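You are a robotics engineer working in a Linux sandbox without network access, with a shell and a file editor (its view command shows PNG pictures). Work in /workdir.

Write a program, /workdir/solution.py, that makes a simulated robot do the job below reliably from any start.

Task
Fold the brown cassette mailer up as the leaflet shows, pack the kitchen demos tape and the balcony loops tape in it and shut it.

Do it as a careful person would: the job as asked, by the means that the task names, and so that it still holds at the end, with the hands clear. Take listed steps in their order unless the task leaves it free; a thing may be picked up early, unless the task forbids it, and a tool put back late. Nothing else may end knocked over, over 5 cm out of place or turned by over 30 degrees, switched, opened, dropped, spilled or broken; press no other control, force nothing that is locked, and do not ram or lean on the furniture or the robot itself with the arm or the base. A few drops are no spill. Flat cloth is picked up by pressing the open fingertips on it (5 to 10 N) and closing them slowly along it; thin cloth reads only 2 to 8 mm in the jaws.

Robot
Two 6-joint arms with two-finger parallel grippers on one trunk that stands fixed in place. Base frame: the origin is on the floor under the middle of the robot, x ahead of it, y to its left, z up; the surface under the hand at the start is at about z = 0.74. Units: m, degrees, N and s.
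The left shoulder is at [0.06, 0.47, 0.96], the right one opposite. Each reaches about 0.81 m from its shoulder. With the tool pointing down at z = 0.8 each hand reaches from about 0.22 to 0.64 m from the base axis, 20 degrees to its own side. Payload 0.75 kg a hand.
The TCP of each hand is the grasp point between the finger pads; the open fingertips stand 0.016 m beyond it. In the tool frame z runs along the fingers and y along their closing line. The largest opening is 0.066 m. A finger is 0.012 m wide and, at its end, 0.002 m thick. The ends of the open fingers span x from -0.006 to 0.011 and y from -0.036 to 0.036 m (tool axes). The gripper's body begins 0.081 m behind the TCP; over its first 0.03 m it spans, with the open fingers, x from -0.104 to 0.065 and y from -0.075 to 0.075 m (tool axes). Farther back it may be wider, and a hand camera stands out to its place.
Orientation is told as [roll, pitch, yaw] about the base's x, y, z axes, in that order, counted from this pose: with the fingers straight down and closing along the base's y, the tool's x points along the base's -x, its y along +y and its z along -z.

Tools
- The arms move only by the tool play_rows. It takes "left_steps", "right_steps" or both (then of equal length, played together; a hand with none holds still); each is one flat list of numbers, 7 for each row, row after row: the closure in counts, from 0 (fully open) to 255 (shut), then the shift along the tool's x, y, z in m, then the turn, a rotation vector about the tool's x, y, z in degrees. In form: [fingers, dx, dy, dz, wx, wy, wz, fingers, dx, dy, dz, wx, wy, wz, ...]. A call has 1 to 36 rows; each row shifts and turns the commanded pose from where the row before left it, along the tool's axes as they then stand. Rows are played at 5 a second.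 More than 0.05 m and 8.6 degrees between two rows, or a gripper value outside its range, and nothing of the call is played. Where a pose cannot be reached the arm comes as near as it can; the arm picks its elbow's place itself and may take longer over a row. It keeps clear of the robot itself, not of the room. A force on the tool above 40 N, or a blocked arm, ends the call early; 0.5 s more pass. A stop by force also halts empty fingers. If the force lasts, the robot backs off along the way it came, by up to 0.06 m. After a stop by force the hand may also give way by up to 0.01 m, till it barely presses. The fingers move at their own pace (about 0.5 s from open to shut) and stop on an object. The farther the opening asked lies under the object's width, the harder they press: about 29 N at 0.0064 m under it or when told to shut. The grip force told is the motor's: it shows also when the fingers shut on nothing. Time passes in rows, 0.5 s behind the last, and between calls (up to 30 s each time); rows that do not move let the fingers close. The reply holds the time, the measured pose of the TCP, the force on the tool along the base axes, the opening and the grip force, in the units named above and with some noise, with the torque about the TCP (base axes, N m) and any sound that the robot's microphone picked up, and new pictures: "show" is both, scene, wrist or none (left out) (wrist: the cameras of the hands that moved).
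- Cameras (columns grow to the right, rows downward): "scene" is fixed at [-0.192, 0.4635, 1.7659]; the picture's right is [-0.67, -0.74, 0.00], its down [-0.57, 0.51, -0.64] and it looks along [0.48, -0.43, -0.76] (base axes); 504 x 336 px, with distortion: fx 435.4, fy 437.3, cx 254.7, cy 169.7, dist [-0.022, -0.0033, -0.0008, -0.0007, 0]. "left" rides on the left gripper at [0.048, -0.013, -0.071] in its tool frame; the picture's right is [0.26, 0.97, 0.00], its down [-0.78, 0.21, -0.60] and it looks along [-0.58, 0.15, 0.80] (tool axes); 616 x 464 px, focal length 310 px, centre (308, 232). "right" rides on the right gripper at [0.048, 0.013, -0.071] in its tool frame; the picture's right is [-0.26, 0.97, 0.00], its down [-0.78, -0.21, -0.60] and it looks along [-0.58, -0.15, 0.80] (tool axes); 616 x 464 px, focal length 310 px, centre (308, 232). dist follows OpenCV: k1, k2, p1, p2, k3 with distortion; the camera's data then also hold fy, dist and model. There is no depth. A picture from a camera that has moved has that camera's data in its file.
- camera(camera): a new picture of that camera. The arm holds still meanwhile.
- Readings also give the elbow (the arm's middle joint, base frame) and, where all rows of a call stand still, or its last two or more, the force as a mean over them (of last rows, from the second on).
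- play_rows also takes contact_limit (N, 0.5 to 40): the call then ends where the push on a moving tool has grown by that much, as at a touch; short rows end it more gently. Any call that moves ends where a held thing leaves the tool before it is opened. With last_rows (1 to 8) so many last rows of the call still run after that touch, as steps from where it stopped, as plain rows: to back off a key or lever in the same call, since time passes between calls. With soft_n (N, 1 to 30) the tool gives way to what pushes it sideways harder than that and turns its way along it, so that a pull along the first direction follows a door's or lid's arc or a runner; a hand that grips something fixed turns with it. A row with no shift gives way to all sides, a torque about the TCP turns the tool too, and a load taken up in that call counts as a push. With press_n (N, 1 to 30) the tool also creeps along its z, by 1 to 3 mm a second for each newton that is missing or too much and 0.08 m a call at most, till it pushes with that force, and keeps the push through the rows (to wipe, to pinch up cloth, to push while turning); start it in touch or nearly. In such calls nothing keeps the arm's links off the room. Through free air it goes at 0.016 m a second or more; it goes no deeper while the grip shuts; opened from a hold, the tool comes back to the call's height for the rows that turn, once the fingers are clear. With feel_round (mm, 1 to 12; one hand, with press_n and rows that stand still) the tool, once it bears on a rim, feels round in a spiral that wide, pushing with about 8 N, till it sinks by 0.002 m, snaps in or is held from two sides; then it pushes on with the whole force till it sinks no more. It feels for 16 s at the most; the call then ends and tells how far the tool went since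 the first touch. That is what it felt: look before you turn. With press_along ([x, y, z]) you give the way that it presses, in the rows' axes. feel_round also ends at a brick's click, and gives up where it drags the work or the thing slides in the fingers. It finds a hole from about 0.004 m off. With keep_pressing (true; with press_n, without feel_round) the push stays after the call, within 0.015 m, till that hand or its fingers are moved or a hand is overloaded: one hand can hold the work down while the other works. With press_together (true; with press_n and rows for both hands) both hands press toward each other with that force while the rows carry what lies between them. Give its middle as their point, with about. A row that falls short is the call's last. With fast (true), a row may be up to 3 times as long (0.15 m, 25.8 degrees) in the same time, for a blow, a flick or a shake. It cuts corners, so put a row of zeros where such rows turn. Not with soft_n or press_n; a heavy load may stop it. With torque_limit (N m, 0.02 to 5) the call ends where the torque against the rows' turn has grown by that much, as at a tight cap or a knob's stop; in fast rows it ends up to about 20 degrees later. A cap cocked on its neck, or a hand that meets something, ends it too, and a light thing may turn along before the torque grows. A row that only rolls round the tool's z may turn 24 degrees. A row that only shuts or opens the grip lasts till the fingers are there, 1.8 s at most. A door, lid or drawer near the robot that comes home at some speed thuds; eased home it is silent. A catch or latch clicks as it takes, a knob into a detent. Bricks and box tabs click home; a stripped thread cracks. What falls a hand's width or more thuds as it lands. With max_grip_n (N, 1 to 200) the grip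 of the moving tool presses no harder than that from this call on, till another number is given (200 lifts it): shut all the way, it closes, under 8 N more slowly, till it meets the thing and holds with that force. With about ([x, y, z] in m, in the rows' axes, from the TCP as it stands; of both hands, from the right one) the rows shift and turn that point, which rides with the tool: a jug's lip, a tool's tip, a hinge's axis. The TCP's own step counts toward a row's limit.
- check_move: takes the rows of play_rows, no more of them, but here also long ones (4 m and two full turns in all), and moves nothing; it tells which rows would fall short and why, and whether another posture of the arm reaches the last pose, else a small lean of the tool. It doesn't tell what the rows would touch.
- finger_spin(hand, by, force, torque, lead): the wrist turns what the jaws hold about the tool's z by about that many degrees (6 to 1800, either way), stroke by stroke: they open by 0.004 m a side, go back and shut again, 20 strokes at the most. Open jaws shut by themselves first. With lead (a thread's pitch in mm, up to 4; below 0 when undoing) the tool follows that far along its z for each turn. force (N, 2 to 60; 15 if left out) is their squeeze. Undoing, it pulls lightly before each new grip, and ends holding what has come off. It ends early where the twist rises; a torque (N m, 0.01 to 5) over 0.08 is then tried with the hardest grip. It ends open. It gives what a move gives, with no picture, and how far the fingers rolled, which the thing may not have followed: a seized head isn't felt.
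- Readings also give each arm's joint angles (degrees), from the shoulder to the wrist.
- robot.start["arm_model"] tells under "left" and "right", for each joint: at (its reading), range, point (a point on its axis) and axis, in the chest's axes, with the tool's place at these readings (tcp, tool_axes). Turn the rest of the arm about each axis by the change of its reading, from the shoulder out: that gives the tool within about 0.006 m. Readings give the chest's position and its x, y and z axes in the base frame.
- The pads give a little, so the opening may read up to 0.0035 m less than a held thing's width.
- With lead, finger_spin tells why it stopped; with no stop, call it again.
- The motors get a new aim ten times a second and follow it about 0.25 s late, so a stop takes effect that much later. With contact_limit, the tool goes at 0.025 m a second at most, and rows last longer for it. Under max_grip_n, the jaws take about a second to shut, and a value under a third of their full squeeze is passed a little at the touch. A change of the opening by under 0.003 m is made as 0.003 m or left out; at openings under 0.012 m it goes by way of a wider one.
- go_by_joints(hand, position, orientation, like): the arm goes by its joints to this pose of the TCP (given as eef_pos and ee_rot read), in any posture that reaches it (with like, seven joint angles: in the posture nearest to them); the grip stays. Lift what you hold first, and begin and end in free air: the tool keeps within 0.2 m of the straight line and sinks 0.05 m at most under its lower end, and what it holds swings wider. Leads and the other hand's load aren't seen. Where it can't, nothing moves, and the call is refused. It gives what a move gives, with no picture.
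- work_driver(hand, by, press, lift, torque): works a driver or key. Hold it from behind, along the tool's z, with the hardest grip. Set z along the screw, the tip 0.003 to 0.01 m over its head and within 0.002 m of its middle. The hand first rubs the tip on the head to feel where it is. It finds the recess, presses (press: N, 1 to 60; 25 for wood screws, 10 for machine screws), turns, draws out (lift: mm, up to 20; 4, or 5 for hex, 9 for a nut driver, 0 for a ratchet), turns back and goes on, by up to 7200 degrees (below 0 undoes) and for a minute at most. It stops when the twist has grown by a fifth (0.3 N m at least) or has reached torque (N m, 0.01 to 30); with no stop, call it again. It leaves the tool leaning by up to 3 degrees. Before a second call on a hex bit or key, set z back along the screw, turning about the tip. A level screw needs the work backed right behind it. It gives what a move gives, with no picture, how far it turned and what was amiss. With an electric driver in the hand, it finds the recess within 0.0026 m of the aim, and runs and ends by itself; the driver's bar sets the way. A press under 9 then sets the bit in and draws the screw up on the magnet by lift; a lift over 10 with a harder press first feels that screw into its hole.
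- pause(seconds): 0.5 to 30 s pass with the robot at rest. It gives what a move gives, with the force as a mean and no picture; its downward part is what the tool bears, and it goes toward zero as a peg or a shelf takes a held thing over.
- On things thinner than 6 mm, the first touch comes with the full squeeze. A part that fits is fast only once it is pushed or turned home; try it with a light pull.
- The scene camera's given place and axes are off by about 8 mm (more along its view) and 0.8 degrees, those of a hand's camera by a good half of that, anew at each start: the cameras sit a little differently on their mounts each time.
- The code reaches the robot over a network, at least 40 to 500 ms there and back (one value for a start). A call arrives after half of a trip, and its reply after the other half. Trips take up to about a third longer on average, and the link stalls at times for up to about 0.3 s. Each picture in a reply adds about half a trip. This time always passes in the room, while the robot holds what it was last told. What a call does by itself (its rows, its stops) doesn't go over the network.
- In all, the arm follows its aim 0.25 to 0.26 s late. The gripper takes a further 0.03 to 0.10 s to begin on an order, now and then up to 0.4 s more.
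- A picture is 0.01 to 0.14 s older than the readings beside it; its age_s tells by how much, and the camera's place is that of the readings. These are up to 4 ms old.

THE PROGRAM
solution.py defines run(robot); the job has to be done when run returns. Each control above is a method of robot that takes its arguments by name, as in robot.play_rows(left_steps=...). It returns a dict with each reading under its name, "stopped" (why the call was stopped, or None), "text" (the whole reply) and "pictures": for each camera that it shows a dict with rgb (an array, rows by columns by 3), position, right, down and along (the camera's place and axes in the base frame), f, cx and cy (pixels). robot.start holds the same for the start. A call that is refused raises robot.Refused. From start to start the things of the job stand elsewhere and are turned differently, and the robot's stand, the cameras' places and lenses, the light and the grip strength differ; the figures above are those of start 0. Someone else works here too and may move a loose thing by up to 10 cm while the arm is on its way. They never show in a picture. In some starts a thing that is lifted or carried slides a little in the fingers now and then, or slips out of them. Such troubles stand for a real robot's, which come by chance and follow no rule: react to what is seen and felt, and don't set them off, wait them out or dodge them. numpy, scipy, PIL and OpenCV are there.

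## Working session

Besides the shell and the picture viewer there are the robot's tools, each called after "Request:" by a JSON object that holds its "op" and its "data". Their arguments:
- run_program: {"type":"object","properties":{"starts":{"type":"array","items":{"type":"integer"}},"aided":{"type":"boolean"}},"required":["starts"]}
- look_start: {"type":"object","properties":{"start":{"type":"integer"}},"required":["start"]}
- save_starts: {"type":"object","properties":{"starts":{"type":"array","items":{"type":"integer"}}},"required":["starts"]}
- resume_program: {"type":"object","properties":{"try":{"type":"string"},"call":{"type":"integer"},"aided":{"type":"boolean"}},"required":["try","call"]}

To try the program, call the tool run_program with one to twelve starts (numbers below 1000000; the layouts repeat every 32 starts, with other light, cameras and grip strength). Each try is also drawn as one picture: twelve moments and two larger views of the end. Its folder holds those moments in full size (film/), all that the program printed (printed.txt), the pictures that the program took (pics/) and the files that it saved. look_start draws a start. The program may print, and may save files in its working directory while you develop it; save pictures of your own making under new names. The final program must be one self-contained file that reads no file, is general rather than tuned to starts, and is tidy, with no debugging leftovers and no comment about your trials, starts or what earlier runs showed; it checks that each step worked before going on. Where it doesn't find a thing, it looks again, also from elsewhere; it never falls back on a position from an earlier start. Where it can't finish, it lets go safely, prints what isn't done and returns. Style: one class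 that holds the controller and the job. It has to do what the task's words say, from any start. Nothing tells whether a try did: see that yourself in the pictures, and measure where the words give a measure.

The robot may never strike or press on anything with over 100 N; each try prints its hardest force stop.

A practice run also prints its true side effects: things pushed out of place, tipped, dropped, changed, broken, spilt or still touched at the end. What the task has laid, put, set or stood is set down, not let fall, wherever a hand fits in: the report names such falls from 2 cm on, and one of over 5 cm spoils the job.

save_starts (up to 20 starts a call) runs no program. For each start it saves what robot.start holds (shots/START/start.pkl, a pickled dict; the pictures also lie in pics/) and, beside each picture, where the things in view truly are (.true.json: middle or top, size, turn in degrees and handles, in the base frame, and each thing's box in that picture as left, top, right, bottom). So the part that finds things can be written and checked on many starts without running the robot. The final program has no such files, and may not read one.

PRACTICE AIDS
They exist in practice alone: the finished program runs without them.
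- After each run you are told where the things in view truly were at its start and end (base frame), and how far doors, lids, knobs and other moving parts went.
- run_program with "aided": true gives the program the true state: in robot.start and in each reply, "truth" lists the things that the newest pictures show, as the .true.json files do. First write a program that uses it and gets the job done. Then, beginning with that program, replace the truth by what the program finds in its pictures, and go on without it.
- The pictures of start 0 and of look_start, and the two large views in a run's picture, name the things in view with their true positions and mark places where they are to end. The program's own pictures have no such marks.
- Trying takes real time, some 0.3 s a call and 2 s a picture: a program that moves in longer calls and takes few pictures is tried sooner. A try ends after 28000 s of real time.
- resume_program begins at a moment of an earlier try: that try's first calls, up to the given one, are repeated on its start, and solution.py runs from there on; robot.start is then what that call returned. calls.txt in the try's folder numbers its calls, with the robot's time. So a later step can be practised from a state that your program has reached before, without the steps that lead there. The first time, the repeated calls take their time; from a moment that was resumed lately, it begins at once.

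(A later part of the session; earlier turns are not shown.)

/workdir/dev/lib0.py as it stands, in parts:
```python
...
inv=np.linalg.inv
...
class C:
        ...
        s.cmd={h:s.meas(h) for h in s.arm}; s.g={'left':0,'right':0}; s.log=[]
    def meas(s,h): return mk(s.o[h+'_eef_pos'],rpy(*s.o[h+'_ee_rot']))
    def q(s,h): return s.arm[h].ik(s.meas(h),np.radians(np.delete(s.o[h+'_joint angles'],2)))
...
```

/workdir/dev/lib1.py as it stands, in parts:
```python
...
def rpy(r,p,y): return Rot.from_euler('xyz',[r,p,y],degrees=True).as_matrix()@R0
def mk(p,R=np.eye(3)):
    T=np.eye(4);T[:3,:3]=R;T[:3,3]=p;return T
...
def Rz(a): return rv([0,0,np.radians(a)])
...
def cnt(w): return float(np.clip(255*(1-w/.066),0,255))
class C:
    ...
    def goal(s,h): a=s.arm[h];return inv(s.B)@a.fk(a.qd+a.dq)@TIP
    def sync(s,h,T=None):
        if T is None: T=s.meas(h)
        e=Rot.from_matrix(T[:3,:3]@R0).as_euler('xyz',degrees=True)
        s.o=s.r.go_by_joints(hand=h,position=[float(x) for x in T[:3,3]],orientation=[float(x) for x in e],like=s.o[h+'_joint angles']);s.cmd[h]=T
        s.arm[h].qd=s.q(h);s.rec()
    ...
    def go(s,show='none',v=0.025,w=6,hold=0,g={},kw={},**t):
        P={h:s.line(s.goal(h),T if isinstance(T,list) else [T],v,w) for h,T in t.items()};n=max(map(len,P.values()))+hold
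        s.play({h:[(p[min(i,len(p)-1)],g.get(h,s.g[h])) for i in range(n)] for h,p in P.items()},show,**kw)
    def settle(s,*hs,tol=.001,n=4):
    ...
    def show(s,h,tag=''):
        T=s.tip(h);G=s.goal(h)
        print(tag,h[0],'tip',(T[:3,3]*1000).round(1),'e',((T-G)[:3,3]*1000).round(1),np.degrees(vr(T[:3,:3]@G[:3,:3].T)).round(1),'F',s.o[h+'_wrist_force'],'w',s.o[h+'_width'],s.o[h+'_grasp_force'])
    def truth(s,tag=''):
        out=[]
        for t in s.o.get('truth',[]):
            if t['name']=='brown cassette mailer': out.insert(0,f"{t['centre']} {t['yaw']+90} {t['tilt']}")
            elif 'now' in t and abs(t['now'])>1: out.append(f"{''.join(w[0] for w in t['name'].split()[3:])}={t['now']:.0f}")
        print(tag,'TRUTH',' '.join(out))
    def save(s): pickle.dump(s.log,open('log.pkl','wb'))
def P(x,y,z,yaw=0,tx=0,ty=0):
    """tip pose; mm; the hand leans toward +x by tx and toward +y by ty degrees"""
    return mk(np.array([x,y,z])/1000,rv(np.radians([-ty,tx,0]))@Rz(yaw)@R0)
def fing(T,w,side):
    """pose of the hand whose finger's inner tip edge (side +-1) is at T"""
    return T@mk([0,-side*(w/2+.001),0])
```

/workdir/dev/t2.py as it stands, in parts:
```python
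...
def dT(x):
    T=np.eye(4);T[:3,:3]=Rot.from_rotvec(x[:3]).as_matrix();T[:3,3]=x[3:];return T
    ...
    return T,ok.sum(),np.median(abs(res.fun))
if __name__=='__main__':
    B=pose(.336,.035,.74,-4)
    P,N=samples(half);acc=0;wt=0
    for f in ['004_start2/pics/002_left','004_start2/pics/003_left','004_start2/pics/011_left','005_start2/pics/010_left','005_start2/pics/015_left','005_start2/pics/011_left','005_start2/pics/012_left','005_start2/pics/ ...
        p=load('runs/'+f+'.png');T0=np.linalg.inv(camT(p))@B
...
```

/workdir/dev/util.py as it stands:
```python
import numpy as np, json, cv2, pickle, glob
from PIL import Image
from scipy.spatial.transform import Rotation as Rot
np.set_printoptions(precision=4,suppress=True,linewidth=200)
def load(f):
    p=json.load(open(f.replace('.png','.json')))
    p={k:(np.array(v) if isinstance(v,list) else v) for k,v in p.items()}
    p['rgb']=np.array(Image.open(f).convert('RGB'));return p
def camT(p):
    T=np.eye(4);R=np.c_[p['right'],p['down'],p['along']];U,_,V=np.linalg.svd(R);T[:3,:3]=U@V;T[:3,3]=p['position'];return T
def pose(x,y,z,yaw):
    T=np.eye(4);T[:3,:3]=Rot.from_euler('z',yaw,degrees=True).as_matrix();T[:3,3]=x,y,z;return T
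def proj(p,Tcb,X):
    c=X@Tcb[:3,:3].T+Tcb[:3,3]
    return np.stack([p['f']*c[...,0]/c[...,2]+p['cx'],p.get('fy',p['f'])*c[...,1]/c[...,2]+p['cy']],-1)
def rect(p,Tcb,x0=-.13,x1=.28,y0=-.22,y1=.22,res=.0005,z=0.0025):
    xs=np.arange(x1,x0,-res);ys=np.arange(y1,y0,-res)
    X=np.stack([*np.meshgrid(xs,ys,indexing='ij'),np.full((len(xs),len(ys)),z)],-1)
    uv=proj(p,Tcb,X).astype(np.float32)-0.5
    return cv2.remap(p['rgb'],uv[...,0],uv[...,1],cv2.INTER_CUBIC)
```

View /workdir/m.png

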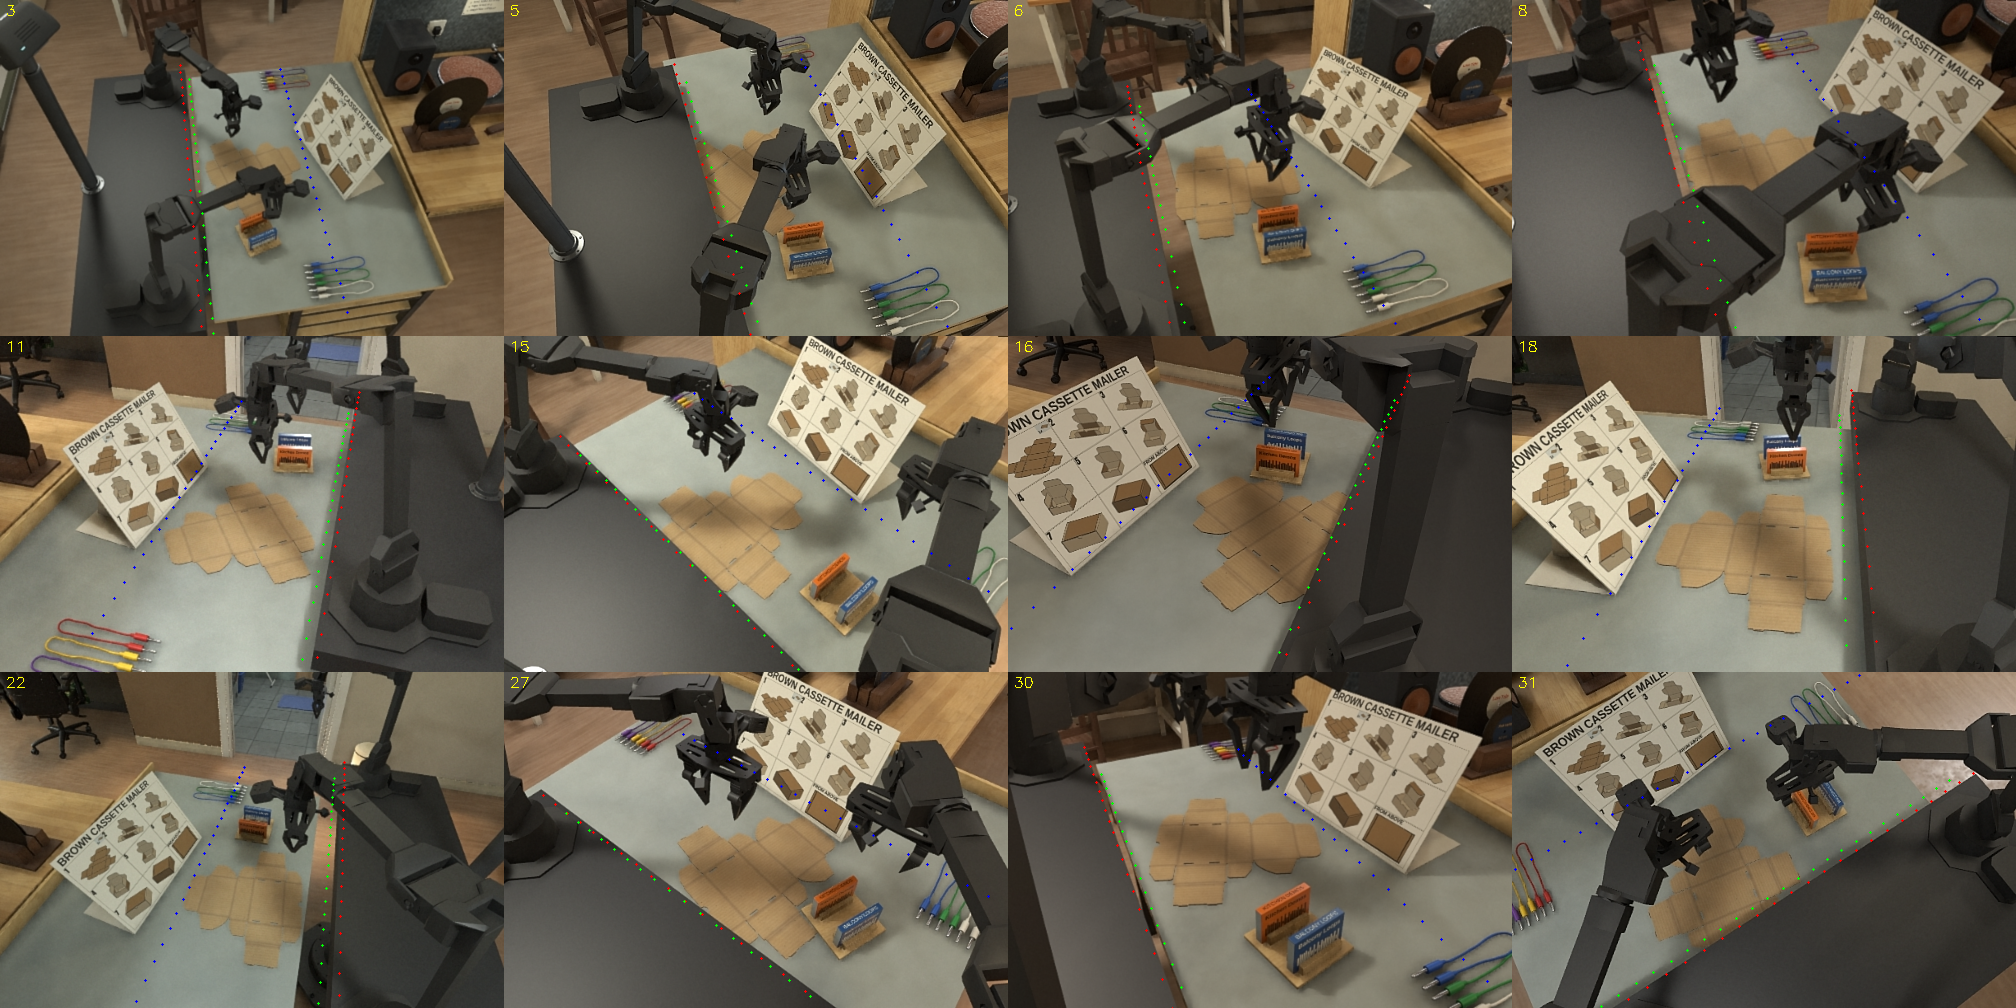

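```bash
cd /workdir; cat > dev/e2.py <<'E'
def setup(robot):
    c=C(robot)
    c.B=mk([.336,.035,.74],Rz(-4))
    c.arm['left'].dq=np.radians([-0.75,0.85,-0.45,1.6,0.55,1.3]);c.arm['right'].dq=np.radians([0.65,0.3,0.5,0.2,-1.5,2.2])
    c.sync('right',mk([.33,-.25,1.0],rpy(0,0,0)));c.sync('left',mk([.33,.2,.95],rpy(0,0,0)))
    return c
def look(c,tag):
    c.o=c.r.camera(camera='left') if False else c.o
def run(robot):
    import os
    print(os.getcwd(),os.path.exists('/workdir/runs'))
    c=setup(robot)
    try:
        y=35
        A=lambda x,z,t,w:fing(P(x,y,z,-90,t,0),w,1)
        c.go(left=A(-45,25,-3,.066));c.settle('left');c.show('left')
        c.go(left=A(-45,1,-3,.066),v=.006,hold=2,show='wrist');c.show('left');c.truth()
        c.go(left=A(-45,1,-3,.066),g=dict(left=255),hold=6,kw=dict(max_grip_n=3),show='wrist');c.show('left');c.truth()
        for t in(10,25,45):
            w=c.o['left_width']
            c.go(left=[A(-46.5,1,u,w) for u in np.linspace(t-13,t,4)],w=4,hold=1,show='wrist');c.show('left',t);c.truth()
        c.go(left=c.goal('left'),g=dict(left=0),hold=3,show='wrist');c.truth('open')
        for rep in range(2):
            c.go(left=[A(-44,20,45,.066),A(-44,20,0,.066),A(-44,1,0,.066)],v=.01,hold=1,show='wrist');c.show('left');c.truth('reset')
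            w0=.066
            c.go(left=A(-46,1,0,.06),g=dict(left=255),hold=8,kw=dict(max_grip_n=3),show='wrist');c.show('left');c.truth('closed')
            w=c.o['left_width']
            if w<.02: break
            T=c.goal('left');piv=T@mk([0,w/2+.001,0]);x=piv[0,3]*1000
            c.go(left=[A(x,1,u,w) for u in np.linspace(5,35,7)],w=5,hold=1,show='wrist');c.show('left');c.truth('35')
            c.go(left=c.goal('left'),g=dict(left=0),hold=3,show='wrist');c.truth('open')
    finally: c.save()
E
cat dev/lib1.py dev/e2.py > solution.py
```

```text
(no output)
```

Request:
{"op": "run_program", "data": {"starts": [2], "aided": true}}

```text
start 2: the program ran to its end; ended at 53 s after 20 calls; force stops 0; side effects: tape mailer is still touched; picture: runs/008_start2/film.png
truly, at the start (base frame, m): brown cassette mailer middle [0.336, 0.035, 0.741], turned -94.0 degrees; kitchen demos tape middle [0.395, -0.265, 0.784], turned -97.0 degrees; brown cassette mailer inside top [0.34, 0.035, 0.743], turned -94.0 degrees; balcony loops tape middle [0.386, -0.344, 0.784], turned -97.0 degrees; tape stand middle [0.39, -0.304, 0.753], turned -97.0 degrees; brown cassette mailer front wall middle [0.255, 0.041, 0.741], turned to 0.0 degrees (shut 90.0, open 0.0); brown cassette mailer right inner wall middle [0.324, -0.141, 0.741], turned to 0.0 degrees (shut 90.0, open 0.0); brown cassette mailer right front ear middle [0.249, -0.062, 0.741], turned to -0.0 degrees (shut 90.0, open 0.0); brown cassette mailer right wall top middle [0.326, -0.109, 0.741], turned to 0.0 degrees (shut 90.0, open 0.0); brown cassette mailer right outer wall middle [0.328, -0.077, 0.741], turned to -0.0 degrees (shut 90.0, open 0.0); brown cassette mailer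 back wall middle [0.417, 0.03, 0.741], turned to -0.0 degrees (shut 90.0, open 0.0); brown cassette mailer left front ear middle [0.263, 0.144, 0.741], turned to -0.0 degrees (shut 90.0, open 0.0); brown cassette mailer right back ear middle [0.409, -0.073, 0.741], turned to 0.0 degrees (shut 90.0, open 0.0); brown cassette mailer left outer wall middle [0.344, 0.148, 0.741], turned to -0.0 degrees (shut 90.0, open 0.0); brown cassette mailer left wall top middle [0.346, 0.18, 0.741], turned to 0.0 degrees (shut 90.0, open 0.0); brown cassette mailer left back ear middle [0.423, 0.133, 0.741], turned to 0.0 degrees (shut 90.0, open 0.0)
truly, at the end (base frame, m): brown cassette mailer middle [0.342, 0.033, 0.741], turned -94.0 degrees; kitchen demos tape middle [0.395, -0.265, 0.784], turned -97.0 degrees; brown cassette mailer inside top [0.346, 0.032, 0.743], turned -94.0 degrees; balcony loops tape middle [0.386, -0.344, 0.784], turned -97.0 degrees; brown cassette mailer front wall middle [0.261, 0.038, 0.742], turned to 0.5 degrees (shut 90.0, open 0.0); brown cassette mailer left front ear middle [0.269, 0.141, 0.742], turned to 0.0 degrees (shut 90.0, open 0.0); brown cassette mailer left outer wall middle [0.35, 0.145, 0.742], turned to 0.4 degrees (shut 90.0, open 0.0); brown cassette mailer left wall top middle [0.352, 0.177, 0.742], turned to 0.1 degrees (shut 90.0, open 0.0); brown cassette mailer right front ear middle [0.254, -0.064, 0.742], turned to 0.2 degrees (shut 90.0, open 0.0); brown cassette mailer left inner wall middle [0.355, 0.209, 0.742], turned to 0.0 degrees (shut 90.0, open 0.0); brown cassette mailer back wall middle [0.423, 0.027, 0.742], turned to 0.0 degrees (shut 90.0, open 0.0); brown cassette mailer left back ear middle [0.429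, 0.129, 0.742], turned to 0.0 degrees (shut 90.0, open 0.0); brown cassette mailer right outer wall middle [0.334, -0.08, 0.742], turned to 0.1 degrees (shut 90.0, open 0.0); brown cassette mailer right wall top middle [0.331, -0.112, 0.742], turned to -0.1 degrees (shut 90.0, open 0.0); brown cassette mailer right back ear middle [0.414, -0.076, 0.742], turned to 0.0 degrees (shut 90.0, open 0.0); brown cassette mailer right inner wall middle [0.329, -0.144, 0.742], turned to -0.1 degrees (shut 90.0, open 0.0)
truly, parts that move: brown cassette mailer front wall turns from 90 (shut) to 0 (open) degrees: 0 at the start, 0 to 0.5 on the way, 0.5 at the end; brown cassette mailer right inner wall turns from 90 (shut) to 0 (open) degrees: 0 at the start, -0.1 to 0 on the way, -0.1 at the end; brown cassette mailer right front ear turns from 90 (shut) to 0 (open) degrees: -0 at the start, -0 to 0.2 on the way, 0.2 at the end; brown cassette mailer right wall top turns from 90 (shut) to 0 (open) degrees: 0 at the start, -0.1 to 0 on the way, -0.1 at the end; brown cassette mailer right outer wall turns from 90 (shut) to 0 (open) degrees: -0 at the start, -0 to 0.2 on the way, 0.1 at the end; brown cassette mailer back wall turns from 90 (shut) to 0 (open) degrees: -0 at the start, -0 to 0.1 on the way, 0 at the end; brown cassette mailer left front ear turns from 90 (shut) to 0 (open) degrees: -0 at the start, -0 to -0 on the way, 0 at the end; brown cassette mailer right back ear turns from 90 (shut) to 0 (open) degrees: 0 at the start, 0 to 0 on the way, 0 at the end
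/workdir/runs/008_start2 True
 l tip [-79.2  35.9  23.1] e [-0.3  0.9 -0.1] [0.4 0.2 0. ] F [-3.0, 5.0, 0.2] w 0.066 0.1
NOTE left hand out of reach, approached as far as the arm can row 4 (row 4: the arm would meet the robot's body; short by 0.006 m and 0.0 degrees)
 l tip [-79.3  34.5   7.2] e [-0.4 -0.5  8. ] [0.2 0.2 0.1] F [0.2, -1.5, 1.6] w 0.066 0.0
 TRUTH [0.336, 0.035, 0.741] -4.0 0
 l tip [-79.6  34.5   5.1] e [-0.6 -0.5  5.9] [ 0.3  0.  -0.1] F [-0.1, -0.6, 0.9] w 0.0 6.3
 TRUTH [0.336, 0.035, 0.741] -4.0 0
10 l tip [-48.   35.3   8.9] e [-0.6  0.3  7.7] [ 0.4 -0.1 -0.4] F [-4.7, 5.6, 1.5] w 0.0 6.1
 TRUTH [0.336, 0.035, 0.741] -4.0 0
25 l tip [-48.7  36.6   8.9] e [-1.3  1.6  7.5] [ 0.4  0.1 -0.2] F [-4.4, 6.1, 1.4] w 0.0 6.4
 TRUTH [0.336, 0.035, 0.741] -4.0 0
45 l tip [-47.6  36.3   9.3] e [-0.4  1.3  7.6] [ 0.4 -0.4 -0.2] F [-5.6, 6.7, 1.3] w 0.0 6.2
 TRUTH [0.336, 0.035, 0.741] -4.0 0
open TRUTH [0.344, 0.031, 0.741] -4.0 0
 l tip [-80.1  36.5   7.6] e [-2.1  1.5  6.6] [0.3 0.2 0. ] F [0.8, 0.3, 1.1] w 0.0658 0.0
reset TRUTH [0.342, 0.033, 0.741] -4.0 0
 l tip [-77.8  36.5   7.1] e [-0.8  1.5  6.1] [ 0.5  0.1 -0.2] F [-3.0, 4.6, 0.5] w 0.032 0.0
closed TRUTH [0.342, 0.033, 0.741] -4.0 0
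 l tip [-75.3  35.7  17.7] e [-1.4  0.7  7. ] [ 0.1  0.1 -0.3] F [-5.0, 5.1, 1.3] w 0.0 7.4
35 TRUTH [0.342, 0.033, 0.741] -4.0 0
open TRUTH [0.342, 0.033, 0.741] -4.0 0
 l tip [-80.3  36.2   7.4] e [-2.3  1.2  6.4] [ 0.3  0.2 -0.2] F [0.9, -1.0, 2.1] w 0.066 0.0
reset TRUTH [0.342, 0.033, 0.741] -4.0 0
 l tip [-78.1  36.3   6.8] e [-1.1  1.3  5.8] [ 0.3  0.1 -0.4] F [-1.8, 1.4, 0.7] w 0.0299 0.0
closed TRUTH [0.342, 0.033, 0.741] -4.0 0
 l tip [-74.9  35.9  18.1] e [-0.8  0.9  8. ] [ 0.1 -0.  -0.4] F [-4.3, 6.6, 0.8] w 0.0 0.0
35 TRUTH [0.342, 0.033, 0.741] -4.0 0
open TRUTH [0.342, 0.033, 0.741] -4.0 0
```

```bash
cd /workdir; python3 - <<'E'
s=open('dev/e2.py').read()
s=s.replace("""    import os
    print(os.getcwd(),os.path.exists('/workdir/runs'))
""","")
s=s.replace("""        y=35
""","""        c.go(left=P(0,0,25));c.settle('left')
        c.go(left=P(0,0,1),v=.006,hold=1);c.show('left')
        c.go(left=P(35,0,1),v=.006,hold=1);c.show('left')
        c.go(left=P(35,0,25),v=.01,hold=1,show='wrist');c.truth()
        m=[t for t in c.o['truth'] if t['name']=='brown cassette mailer'][0]
        c.B=mk([*m['centre'][:2],.74],Rz(m['yaw']+90))
        y=35
""").replace("g=dict(left=255),hold=6,kw=dict(max_grip_n=3)","g=dict(left=cnt(.054)),hold=6,kw=dict(max_grip_n=3)").replace("hold=8,kw=dict(max_grip_n=3)","hold=20,kw=dict(max_grip_n=3)")
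open('dev/e2.py','w').write(s)
E
cat dev/lib1.py dev/e2.py > solution.py
```

```text
(no output)
```

Request:
{"op": "run_program", "data": {"starts": [2], "aided": true}}

```text
start 2: the program ran to its end; ended at 43 s after 19 calls; force stops 0; side effects: none; picture: runs/009_start2/film.png
truly, at the start (base frame, m): brown cassette mailer middle [0.336, 0.035, 0.741], turned -94.0 degrees; kitchen demos tape middle [0.395, -0.265, 0.784], turned -97.0 degrees; brown cassette mailer inside top [0.34, 0.035, 0.743], turned -94.0 degrees; balcony loops tape middle [0.386, -0.344, 0.784], turned -97.0 degrees; tape stand middle [0.39, -0.304, 0.753], turned -97.0 degrees; brown cassette mailer front wall middle [0.255, 0.041, 0.741], turned to 0.0 degrees (shut 90.0, open 0.0); brown cassette mailer right inner wall middle [0.324, -0.141, 0.741], turned to 0.0 degrees (shut 90.0, open 0.0); brown cassette mailer right front ear middle [0.249, -0.062, 0.741], turned to -0.0 degrees (shut 90.0, open 0.0); brown cassette mailer right wall top middle [0.326, -0.109, 0.741], turned to 0.0 degrees (shut 90.0, open 0.0); brown cassette mailer right outer wall middle [0.328, -0.077, 0.741], turned to -0.0 degrees (shut 90.0, open 0.0); brown cassette mailer back wall middle [0.417, 0.03, 0.741], turned to -0.0 degrees (shut 90.0, open 0.0); brown cassette mailer left front ear middle [0.263, 0.144, 0.741], turned to -0.0 degrees (shut 90.0, open 0.0); brown cassette mailer right back ear middle [0.409, -0.073, 0.741], turned to 0.0 degrees (shut 90.0, open 0.0); brown cassette mailer left outer wall middle [0.344, 0.148, 0.741], turned to -0.0 degrees (shut 90.0, open 0.0); brown cassette mailer left wall top middle [0.346, 0.18, 0.741], turned to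 0.0 degrees (shut 90.0, open 0.0); brown cassette mailer left back ear middle [0.423, 0.133, 0.741], turned to 0.0 degrees (shut 90.0, open 0.0)
truly, at the end (base frame, m): brown cassette mailer middle [0.336, 0.035, 0.741], turned -94.0 degrees; kitchen demos tape middle [0.395, -0.265, 0.784], turned -97.0 degrees; brown cassette mailer inside top [0.34, 0.035, 0.743], turned -94.0 degrees; balcony loops tape middle [0.386, -0.344, 0.784], turned -97.0 degrees; brown cassette mailer front wall middle [0.255, 0.041, 0.741], turned to 0.0 degrees (shut 90.0, open 0.0); brown cassette mailer left front ear middle [0.263, 0.144, 0.741], turned to -0.0 degrees (shut 90.0, open 0.0); brown cassette mailer left outer wall middle [0.344, 0.148, 0.741], turned to -0.0 degrees (shut 90.0, open 0.0); brown cassette mailer left wall top middle [0.346, 0.18, 0.741], turned to 0.0 degrees (shut 90.0, open 0.0); brown cassette mailer right front ear middle [0.249, -0.062, 0.741], turned to -0.0 degrees (shut 90.0, open 0.0); brown cassette mailer left inner wall middle [0.348, 0.212, 0.741], turned to 0.0 degrees (shut 90.0, open 0.0); brown cassette mailer back wall middle [0.417, 0.03, 0.741], turned to -0.0 degrees (shut 90.0, open 0.0); brown cassette mailer right outer wall middle [0.328, -0.077, 0.741], turned to -0.0 degrees (shut 90.0, open 0.0); brown cassette mailer left back ear middle [0.423, 0.133, 0.741], turned to 0.0 degrees (shut 90.0, open 0.0); brown cassette mailer right wall top middle [0.326, -0.109, 0.741], turned to 0.0 degrees (shut 90.0, open 0.0); brown cassette mailer right back ear middle [0.409, -0.073, 0.741], turned to 0.0 degrees (shut 90.0, open 0.0); brown cassette mailer right inner wall middle [0.324, -0.141, 0.741], turned to 0.0 degrees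 (shut 90.0, open 0.0)
truly, parts that move: brown cassette mailer front wall turns from 90 (shut) to 0 (open) degrees: 0 at the start, 0 to 0 on the way, 0 at the end; brown cassette mailer right inner wall turns from 90 (shut) to 0 (open) degrees: 0 at the start, 0 to 0 on the way, 0 at the end; brown cassette mailer right front ear turns from 90 (shut) to 0 (open) degrees: -0 at the start, -0 to -0 on the way, -0 at the end; brown cassette mailer right wall top turns from 90 (shut) to 0 (open) degrees: 0 at the start, 0 to 0 on the way, 0 at the end; brown cassette mailer right outer wall turns from 90 (shut) to 0 (open) degrees: -0 at the start, -0 to -0 on the way, -0 at the end; brown cassette mailer back wall turns from 90 (shut) to 0 (open) degrees: -0 at the start, -0 to -0 on the way, -0 at the end; brown cassette mailer left front ear turns from 90 (shut) to 0 (open) degrees: -0 at the start, -0 to -0 on the way, -0 at the end; brown cassette mailer right back ear turns from 90 (shut) to 0 (open) degrees: 0 at the start, 0 to 0 on the way, 0 at the end
 l tip [-0.4 -0.7  0.7] e [-0.4 -0.7 -0.3] [ 0.  -0.2  0.1] F [0.0, 0.0, 1.9] w 0.066 0.1
 l tip [34.8 -1.9  0.3] e [-0.2 -1.9 -0.7] [-0.  -0.3  0. ] F [-4.4, 7.1, 1.6] w 0.066 0.0
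 TRUTH [0.336, 0.035, 0.741] -4.0 0
 l tip [-78.9  34.7  23.9] e [ 0.1 -0.3  0.7] [-0.2 -0.1  0. ] F [0.7, -0.6, 2.3] w 0.066 0.1
NOTE left hand out of reach, approached as far as the arm can row 5 (row 5: the arm would meet the robot's body; short by 0.003 m and 0.0 degrees)
 l tip [-78.9  34.    5.1] e [ 0.1 -1.   5.9] [-0.3 -0.   0.3] F [-0.2, -0.8, 2.3] w 0.066 0.1
 TRUTH [0.336, 0.035, 0.741] -4.0 0
 l tip [-78.5  35.5   3. ] e [0.4 0.5 3.8] [-0.1  0.   0.3] F [0.0, 0.5, 1.9] w 0.0541 0.1
 TRUTH [0.336, 0.035, 0.741] -4.0 0
10 l tip [-72.8  33.7  11.5] e [ 1.4 -1.3  5.6] [-0.4 -0.4  0.2] F [-3.5, 4.7, 0.5] w 0.0541 0.1
 TRUTH [0.336, 0.035, 0.741] -4.0 0
25 l tip [-70.7  33.9  19.1] e [ 1.2 -1.1  6.2] [-0.2 -0.2  0. ] F [-4.2, 5.3, 1.5] w 0.0541 0.1
 TRUTH [0.336, 0.035, 0.741] -4.0 0
45 l tip [-64.8  34.9  26.5] e [ 1.5 -0.1  5.7] [-0.2 -0.4 -0. ] F [-5.9, 6.9, 1.3] w 0.0541 0.1
 TRUTH [0.336, 0.035, 0.741] -4.0 0
open TRUTH [0.336, 0.035, 0.741] -4.0 0
 l tip [-77.7  34.    6.5] e [ 0.3 -1.   5.5] [-0.2 -0.2  0.1] F [0.2, -1.0, 2.0] w 0.066 0.1
reset TRUTH [0.336, 0.035, 0.741] -4.0 0
 l tip [-76.6  33.5   5.4] e [ 0.4 -1.5  4.4] [-0.3 -0.1 -0.1] F [-1.9, 2.8, 1.7] w 0.0 6.5
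closed TRUTH [0.336, 0.035, 0.741] -4.0 0
```

```bash
cd /workdir; cat > dev/t7.py <<'E'
from util import *
ims=[];fs=[]
for i in range(32):
    for h in('left','right'):
        p=load(f'shots/{i}/pics/000_{h}.png');im=p['rgb'];fs.append(p['f'])
        if h=='right': im=im[:,::-1]
        s=310/p['f'];im=cv2.warpAffine(np.ascontiguousarray(im),np.array([[s,0,307.5*(1-s)],[0,s,231.5*(1-s)]]),(616,464),borderMode=cv2.BORDER_REPLICATE)
        ims.append(im)
print(np.round(fs,1))
m=np.median(ims,0);g=(np.array(ims).max(-1)<70).mean(0)
np.save('dev/fmask.npy',g)
a=cv2.resize(np.clip(m*2.5,0,255).astype(np.uint8),None,fx=1.5,fy=1.5)
b=cv2.resize(np.clip(load('runs/004_start2/pics/011_left.png')['rgb']*2.5,0,255).astype(np.uint8),None,fx=1.5,fy=1.5)
Image.fromarray(np.hstack([a,b])).save('m.png')
E
python3 dev/t7.py
```

```text
[309.9 309.9 309.9 309.9 309.9 309.9 309.9 309.9 309.9 309.9 309.9 309.9 309.9 309.9 309.9 309.9 309.9 309.9 309.9 309.9 309.9 309.9 309.9 309.9 309.9 309.9 309.9 309.9 309.9 309.9 309.9 309.9 309.9
 309.9 309.9 309.9 309.9 309.9 309.9 309.9 309.9 309.9 309.9 309.9 309.9 309.9 309.9 309.9 309.9 309.9 309.9 309.9 309.9 309.9 309.9 309.9 309.9 309.9 309.9 309.9 309.9 309.9 309.9 309.9]
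```

View /workdir/m.png

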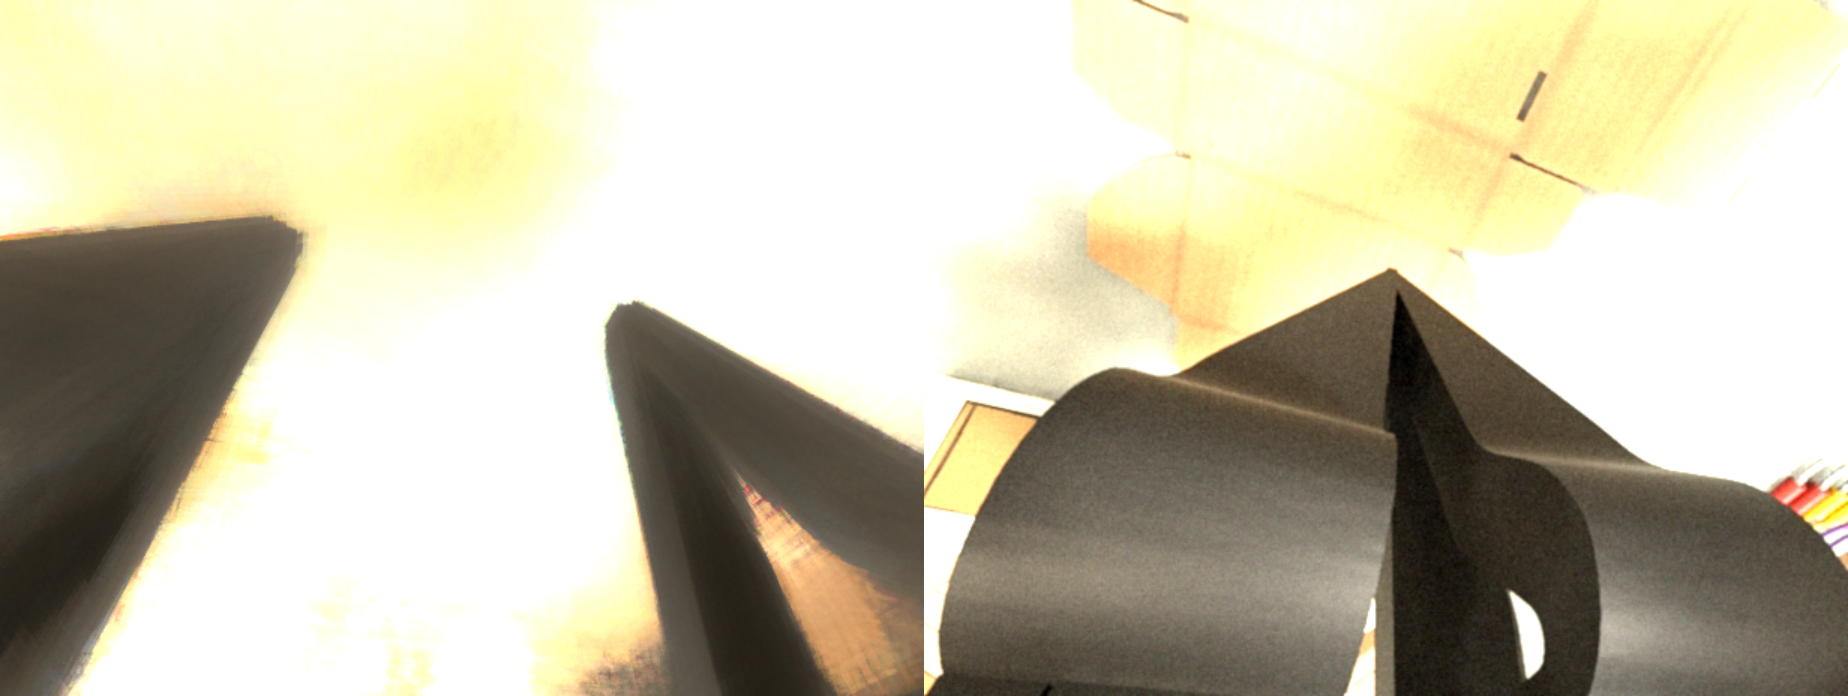

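```bash
cd /workdir; cat > dev/t8.py <<'E'
from t2 import *
from lib0 import mk,rpy,inv
np.set_printoptions(precision=2,suppress=True,linewidth=200)
def model(m,w):
    a0,a1,e0,e1,b0,b1,t0,t1=m;P=[];D=[];O=[]
    for sg in(1,-1):
        for s in np.arange(2,44,3.):
            P.append([-a0-a1*s,sg*(w/2+e0+e1*s),16-s]);D.append([-a1,sg*e1,-1]);O.append([-1,-sg,0])
            if s<38: P.append([b0+b1*s,sg*(w/2+t0+t1*s),16-s]);D.append([b1,sg*t1,-1]);O.append([1,sg,0])
        for x in np.arange(-3,3.1,1):
            P.append([x,sg*(w/2+e0),16]);D.append([1,0,0]);O.append([0,-sg,1])
    return np.array(P)/1000,np.array(D,float),np.array(O,float)
def edges(p,T,P,D,O,r):
    f=gaussian_filter(np.minimum(p['rgb'].astype(float).mean(-1),110),.7)
    uv=proj(p,T,P);t=proj(p,T,P+D*1e-4)-uv;n=proj(p,T,P+O*1e-4)-uv
    nn=np.c_[-t[:,1],t[:,0]];nn/=np.linalg.norm(nn,axis=1)[:,None];nn*=np.sign((nn*n).sum(1))[:,None]
    s=np.arange(-r-3,r+3.1,.5);q=uv[:,None]+s[None,:,None]*nn[:,None]-.5
    ok=(uv[:,0]>5)&(uv[:,0]<610)&(uv[:,1]<458)
    v=map_coordinates(f,[q[...,1],q[...,0]],order=1,mode='nearest')
    g=(v[:,4:]-v[:,:-4])*(v[:,:-4]<70);ss=s[2:-2];k=g[:,4:-4].argmax(1)+4;i=np.arange(len(k));ok&=g[i,k]>15
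    raw=map_coordinates(p['rgb'].astype(float).mean(-1),[q[...,1],q[...,0]],order=1,mode='nearest');g=raw[:,4:]-raw[:,:-4]
    w=np.stack([np.maximum(g[i,k+d],0)**2 for d in range(-3,4)],1);off=ss[k]+.5*(w@np.arange(-3,4))/(w.sum(1)+1e-9)
    return ok,uv+nn*off[:,None],nn
SG=np.r_[[.006]*3,[.002]*3]
def fitm(p,T0,m,w,x=np.zeros(6),rs=(22,10,4,3)):
    P,D,O=model(m,w)
    for r in rs:
        ok,tg,nn=edges(p,T0@dT(x),P,D,O,r)
        fn=lambda x:np.r_[((proj(p,T0@dT(x),P[ok])-tg[ok])*nn[ok]).sum(1),x/SG*.5]
        res=least_squares(fn,x,loss='cauchy',f_scale=max(.7,r/5),x_scale=SG);x=res.x
    return x,ok,tg,nn,np.median(abs(res.fun[:-6]))
if __name__=='__main__':
    D=[]
    for i in range(32):
        s=pickle.load(open(f'shots/{i}/start.pkl','rb'))
        for h in('left','right'):
            p=s['pictures'][h];M=mk(s[h+'_eef_pos'],rpy(*s[h+'_ee_rot']));D.append([p,inv(camT(p))@M,np.zeros(6),h])
    for h in('left','right'): print(h,np.round(np.mean([inv(d[1]) for d in D if d[3]==h],0),4).tolist())
    m=np.array([5,.1,1,0,5,.35,2,.3])
    from scipy.sparse import lil_matrix
    for it in range(4):
        E=[]
        for d in D:
            x,ok,tg,nn,e=fitm(d[0],d[1],m,66,d[2],(22,10,4) if it<2 else(5,3));d[2]=x;E.append((ok,tg,nn,e))
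        n=[e[0].sum()+6 for e in E];S=lil_matrix((sum(n),8+6*64));o=0
        for k in range(64): S[o:o+n[k],:8]=1;S[o:o+n[k],8+6*k:14+6*k]=1;o+=n[k]
        def fn(z):
            P=model(z[:8],66)[0];out=[]
            for k,(d,(ok,tg,nn,e)) in enumerate(zip(D,E)):
                x=z[8+6*k:14+6*k];out+=[((proj(d[0],d[1]@dT(x),P[ok])-tg[ok])*nn[ok]).sum(1),x/SG*.5]
            return np.concatenate(out)
        z=least_squares(fn,np.r_[m,np.ravel([d[2] for d in D])],jac_sparsity=S,loss='soft_l1',x_scale=np.r_[[1,.03]*4,np.tile(SG,64)],max_nfev=30).x
        m=z[:8];X=z[8:].reshape(64,6)
        for d,x in zip(D,X): d[2]=x
        print(np.round(m,3).tolist(),np.median([e[3] for e in E]),max(e[3] for e in E),'mean',X.mean(0)*1000,'sd',X.std(0)*1000)
    print(X[4:6]*1000)
    for f,w in(('004_start2/pics/011_left',0),('005_start2/pics/012_left',66),('007_start2/pics/018_left',40)):
        p=load('runs/'+f+'.png');x,ok,tg,nn,e=fitm(p,D[4][1],m,w);print(w,x*1000,e,ok.sum())
E
python3 dev/t8.py
```

```text
left [[0.2559, -0.7757, -0.5769, 0.048], [0.9667, 0.2054, 0.1526, -0.0127], [0.0002, -0.5968, 0.8024, -0.0707], [0.0, 0.0, 0.0, 1.0]]
right [[-0.2559, -0.7756, -0.577, 0.0481], [0.9667, -0.2051, -0.153, 0.0127], [0.0003, -0.5969, 0.8023, -0.0711], [0.0, 0.0, 0.0, 1.0]]
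[0.794, 0.342, -0.403, 0.088, 8.772, 0.212, 1.544, 0.406] 0.23661324248193172 0.7287909052310837 mean [ 1.24  0.32  4.08  0.06  0.18 -0.57] sd [13.68  4.58 26.36  3.24  3.48  5.06]
[1.242, 0.353, -0.132, 0.095, 8.499, 0.208, 2.595, 0.408] 0.09798952912097794 0.4497310232058698 mean [ 0.98 -1.77  3.44  0.08  0.15 -0.7 ] sd [11.69  5.57 24.9   3.3   3.54  5.13]
[1.263, 0.353, -0.126, 0.095, 8.473, 0.207, 2.543, 0.411] 0.10552405559606945 0.36277591056505454 mean [ 1.   -1.52  3.47  0.1   0.15 -0.62] sd [11.85  5.45 24.72  3.3   3.54  5.15]
[1.257, 0.354, -0.125, 0.095, 8.476, 0.207, 2.539, 0.411] 0.09695137683171515 0.3880155906814846 mean [ 1.02 -1.46  3.48  0.09  0.15 -0.61] sd [11.84  5.45 24.7   3.3   3.54  5.15]
[[ 2.05 -8.79 -0.96 -0.67 -0.52 -4.55]
 [-0.57 -0.79 -5.68 -2.26 -3.25 -4.83]]
0 [-119.56  -18.77 -345.54   -3.67    0.7     0.04] 0.27925686995739474 37
66 [ 2.35 -8.31 -2.24 -0.69 -0.56 -4.37] 0.10494897135011036 66
40 [  0.28 -11.1   -3.74  -0.57  -0.64  -4.78] 0.10472608962672877 64
```

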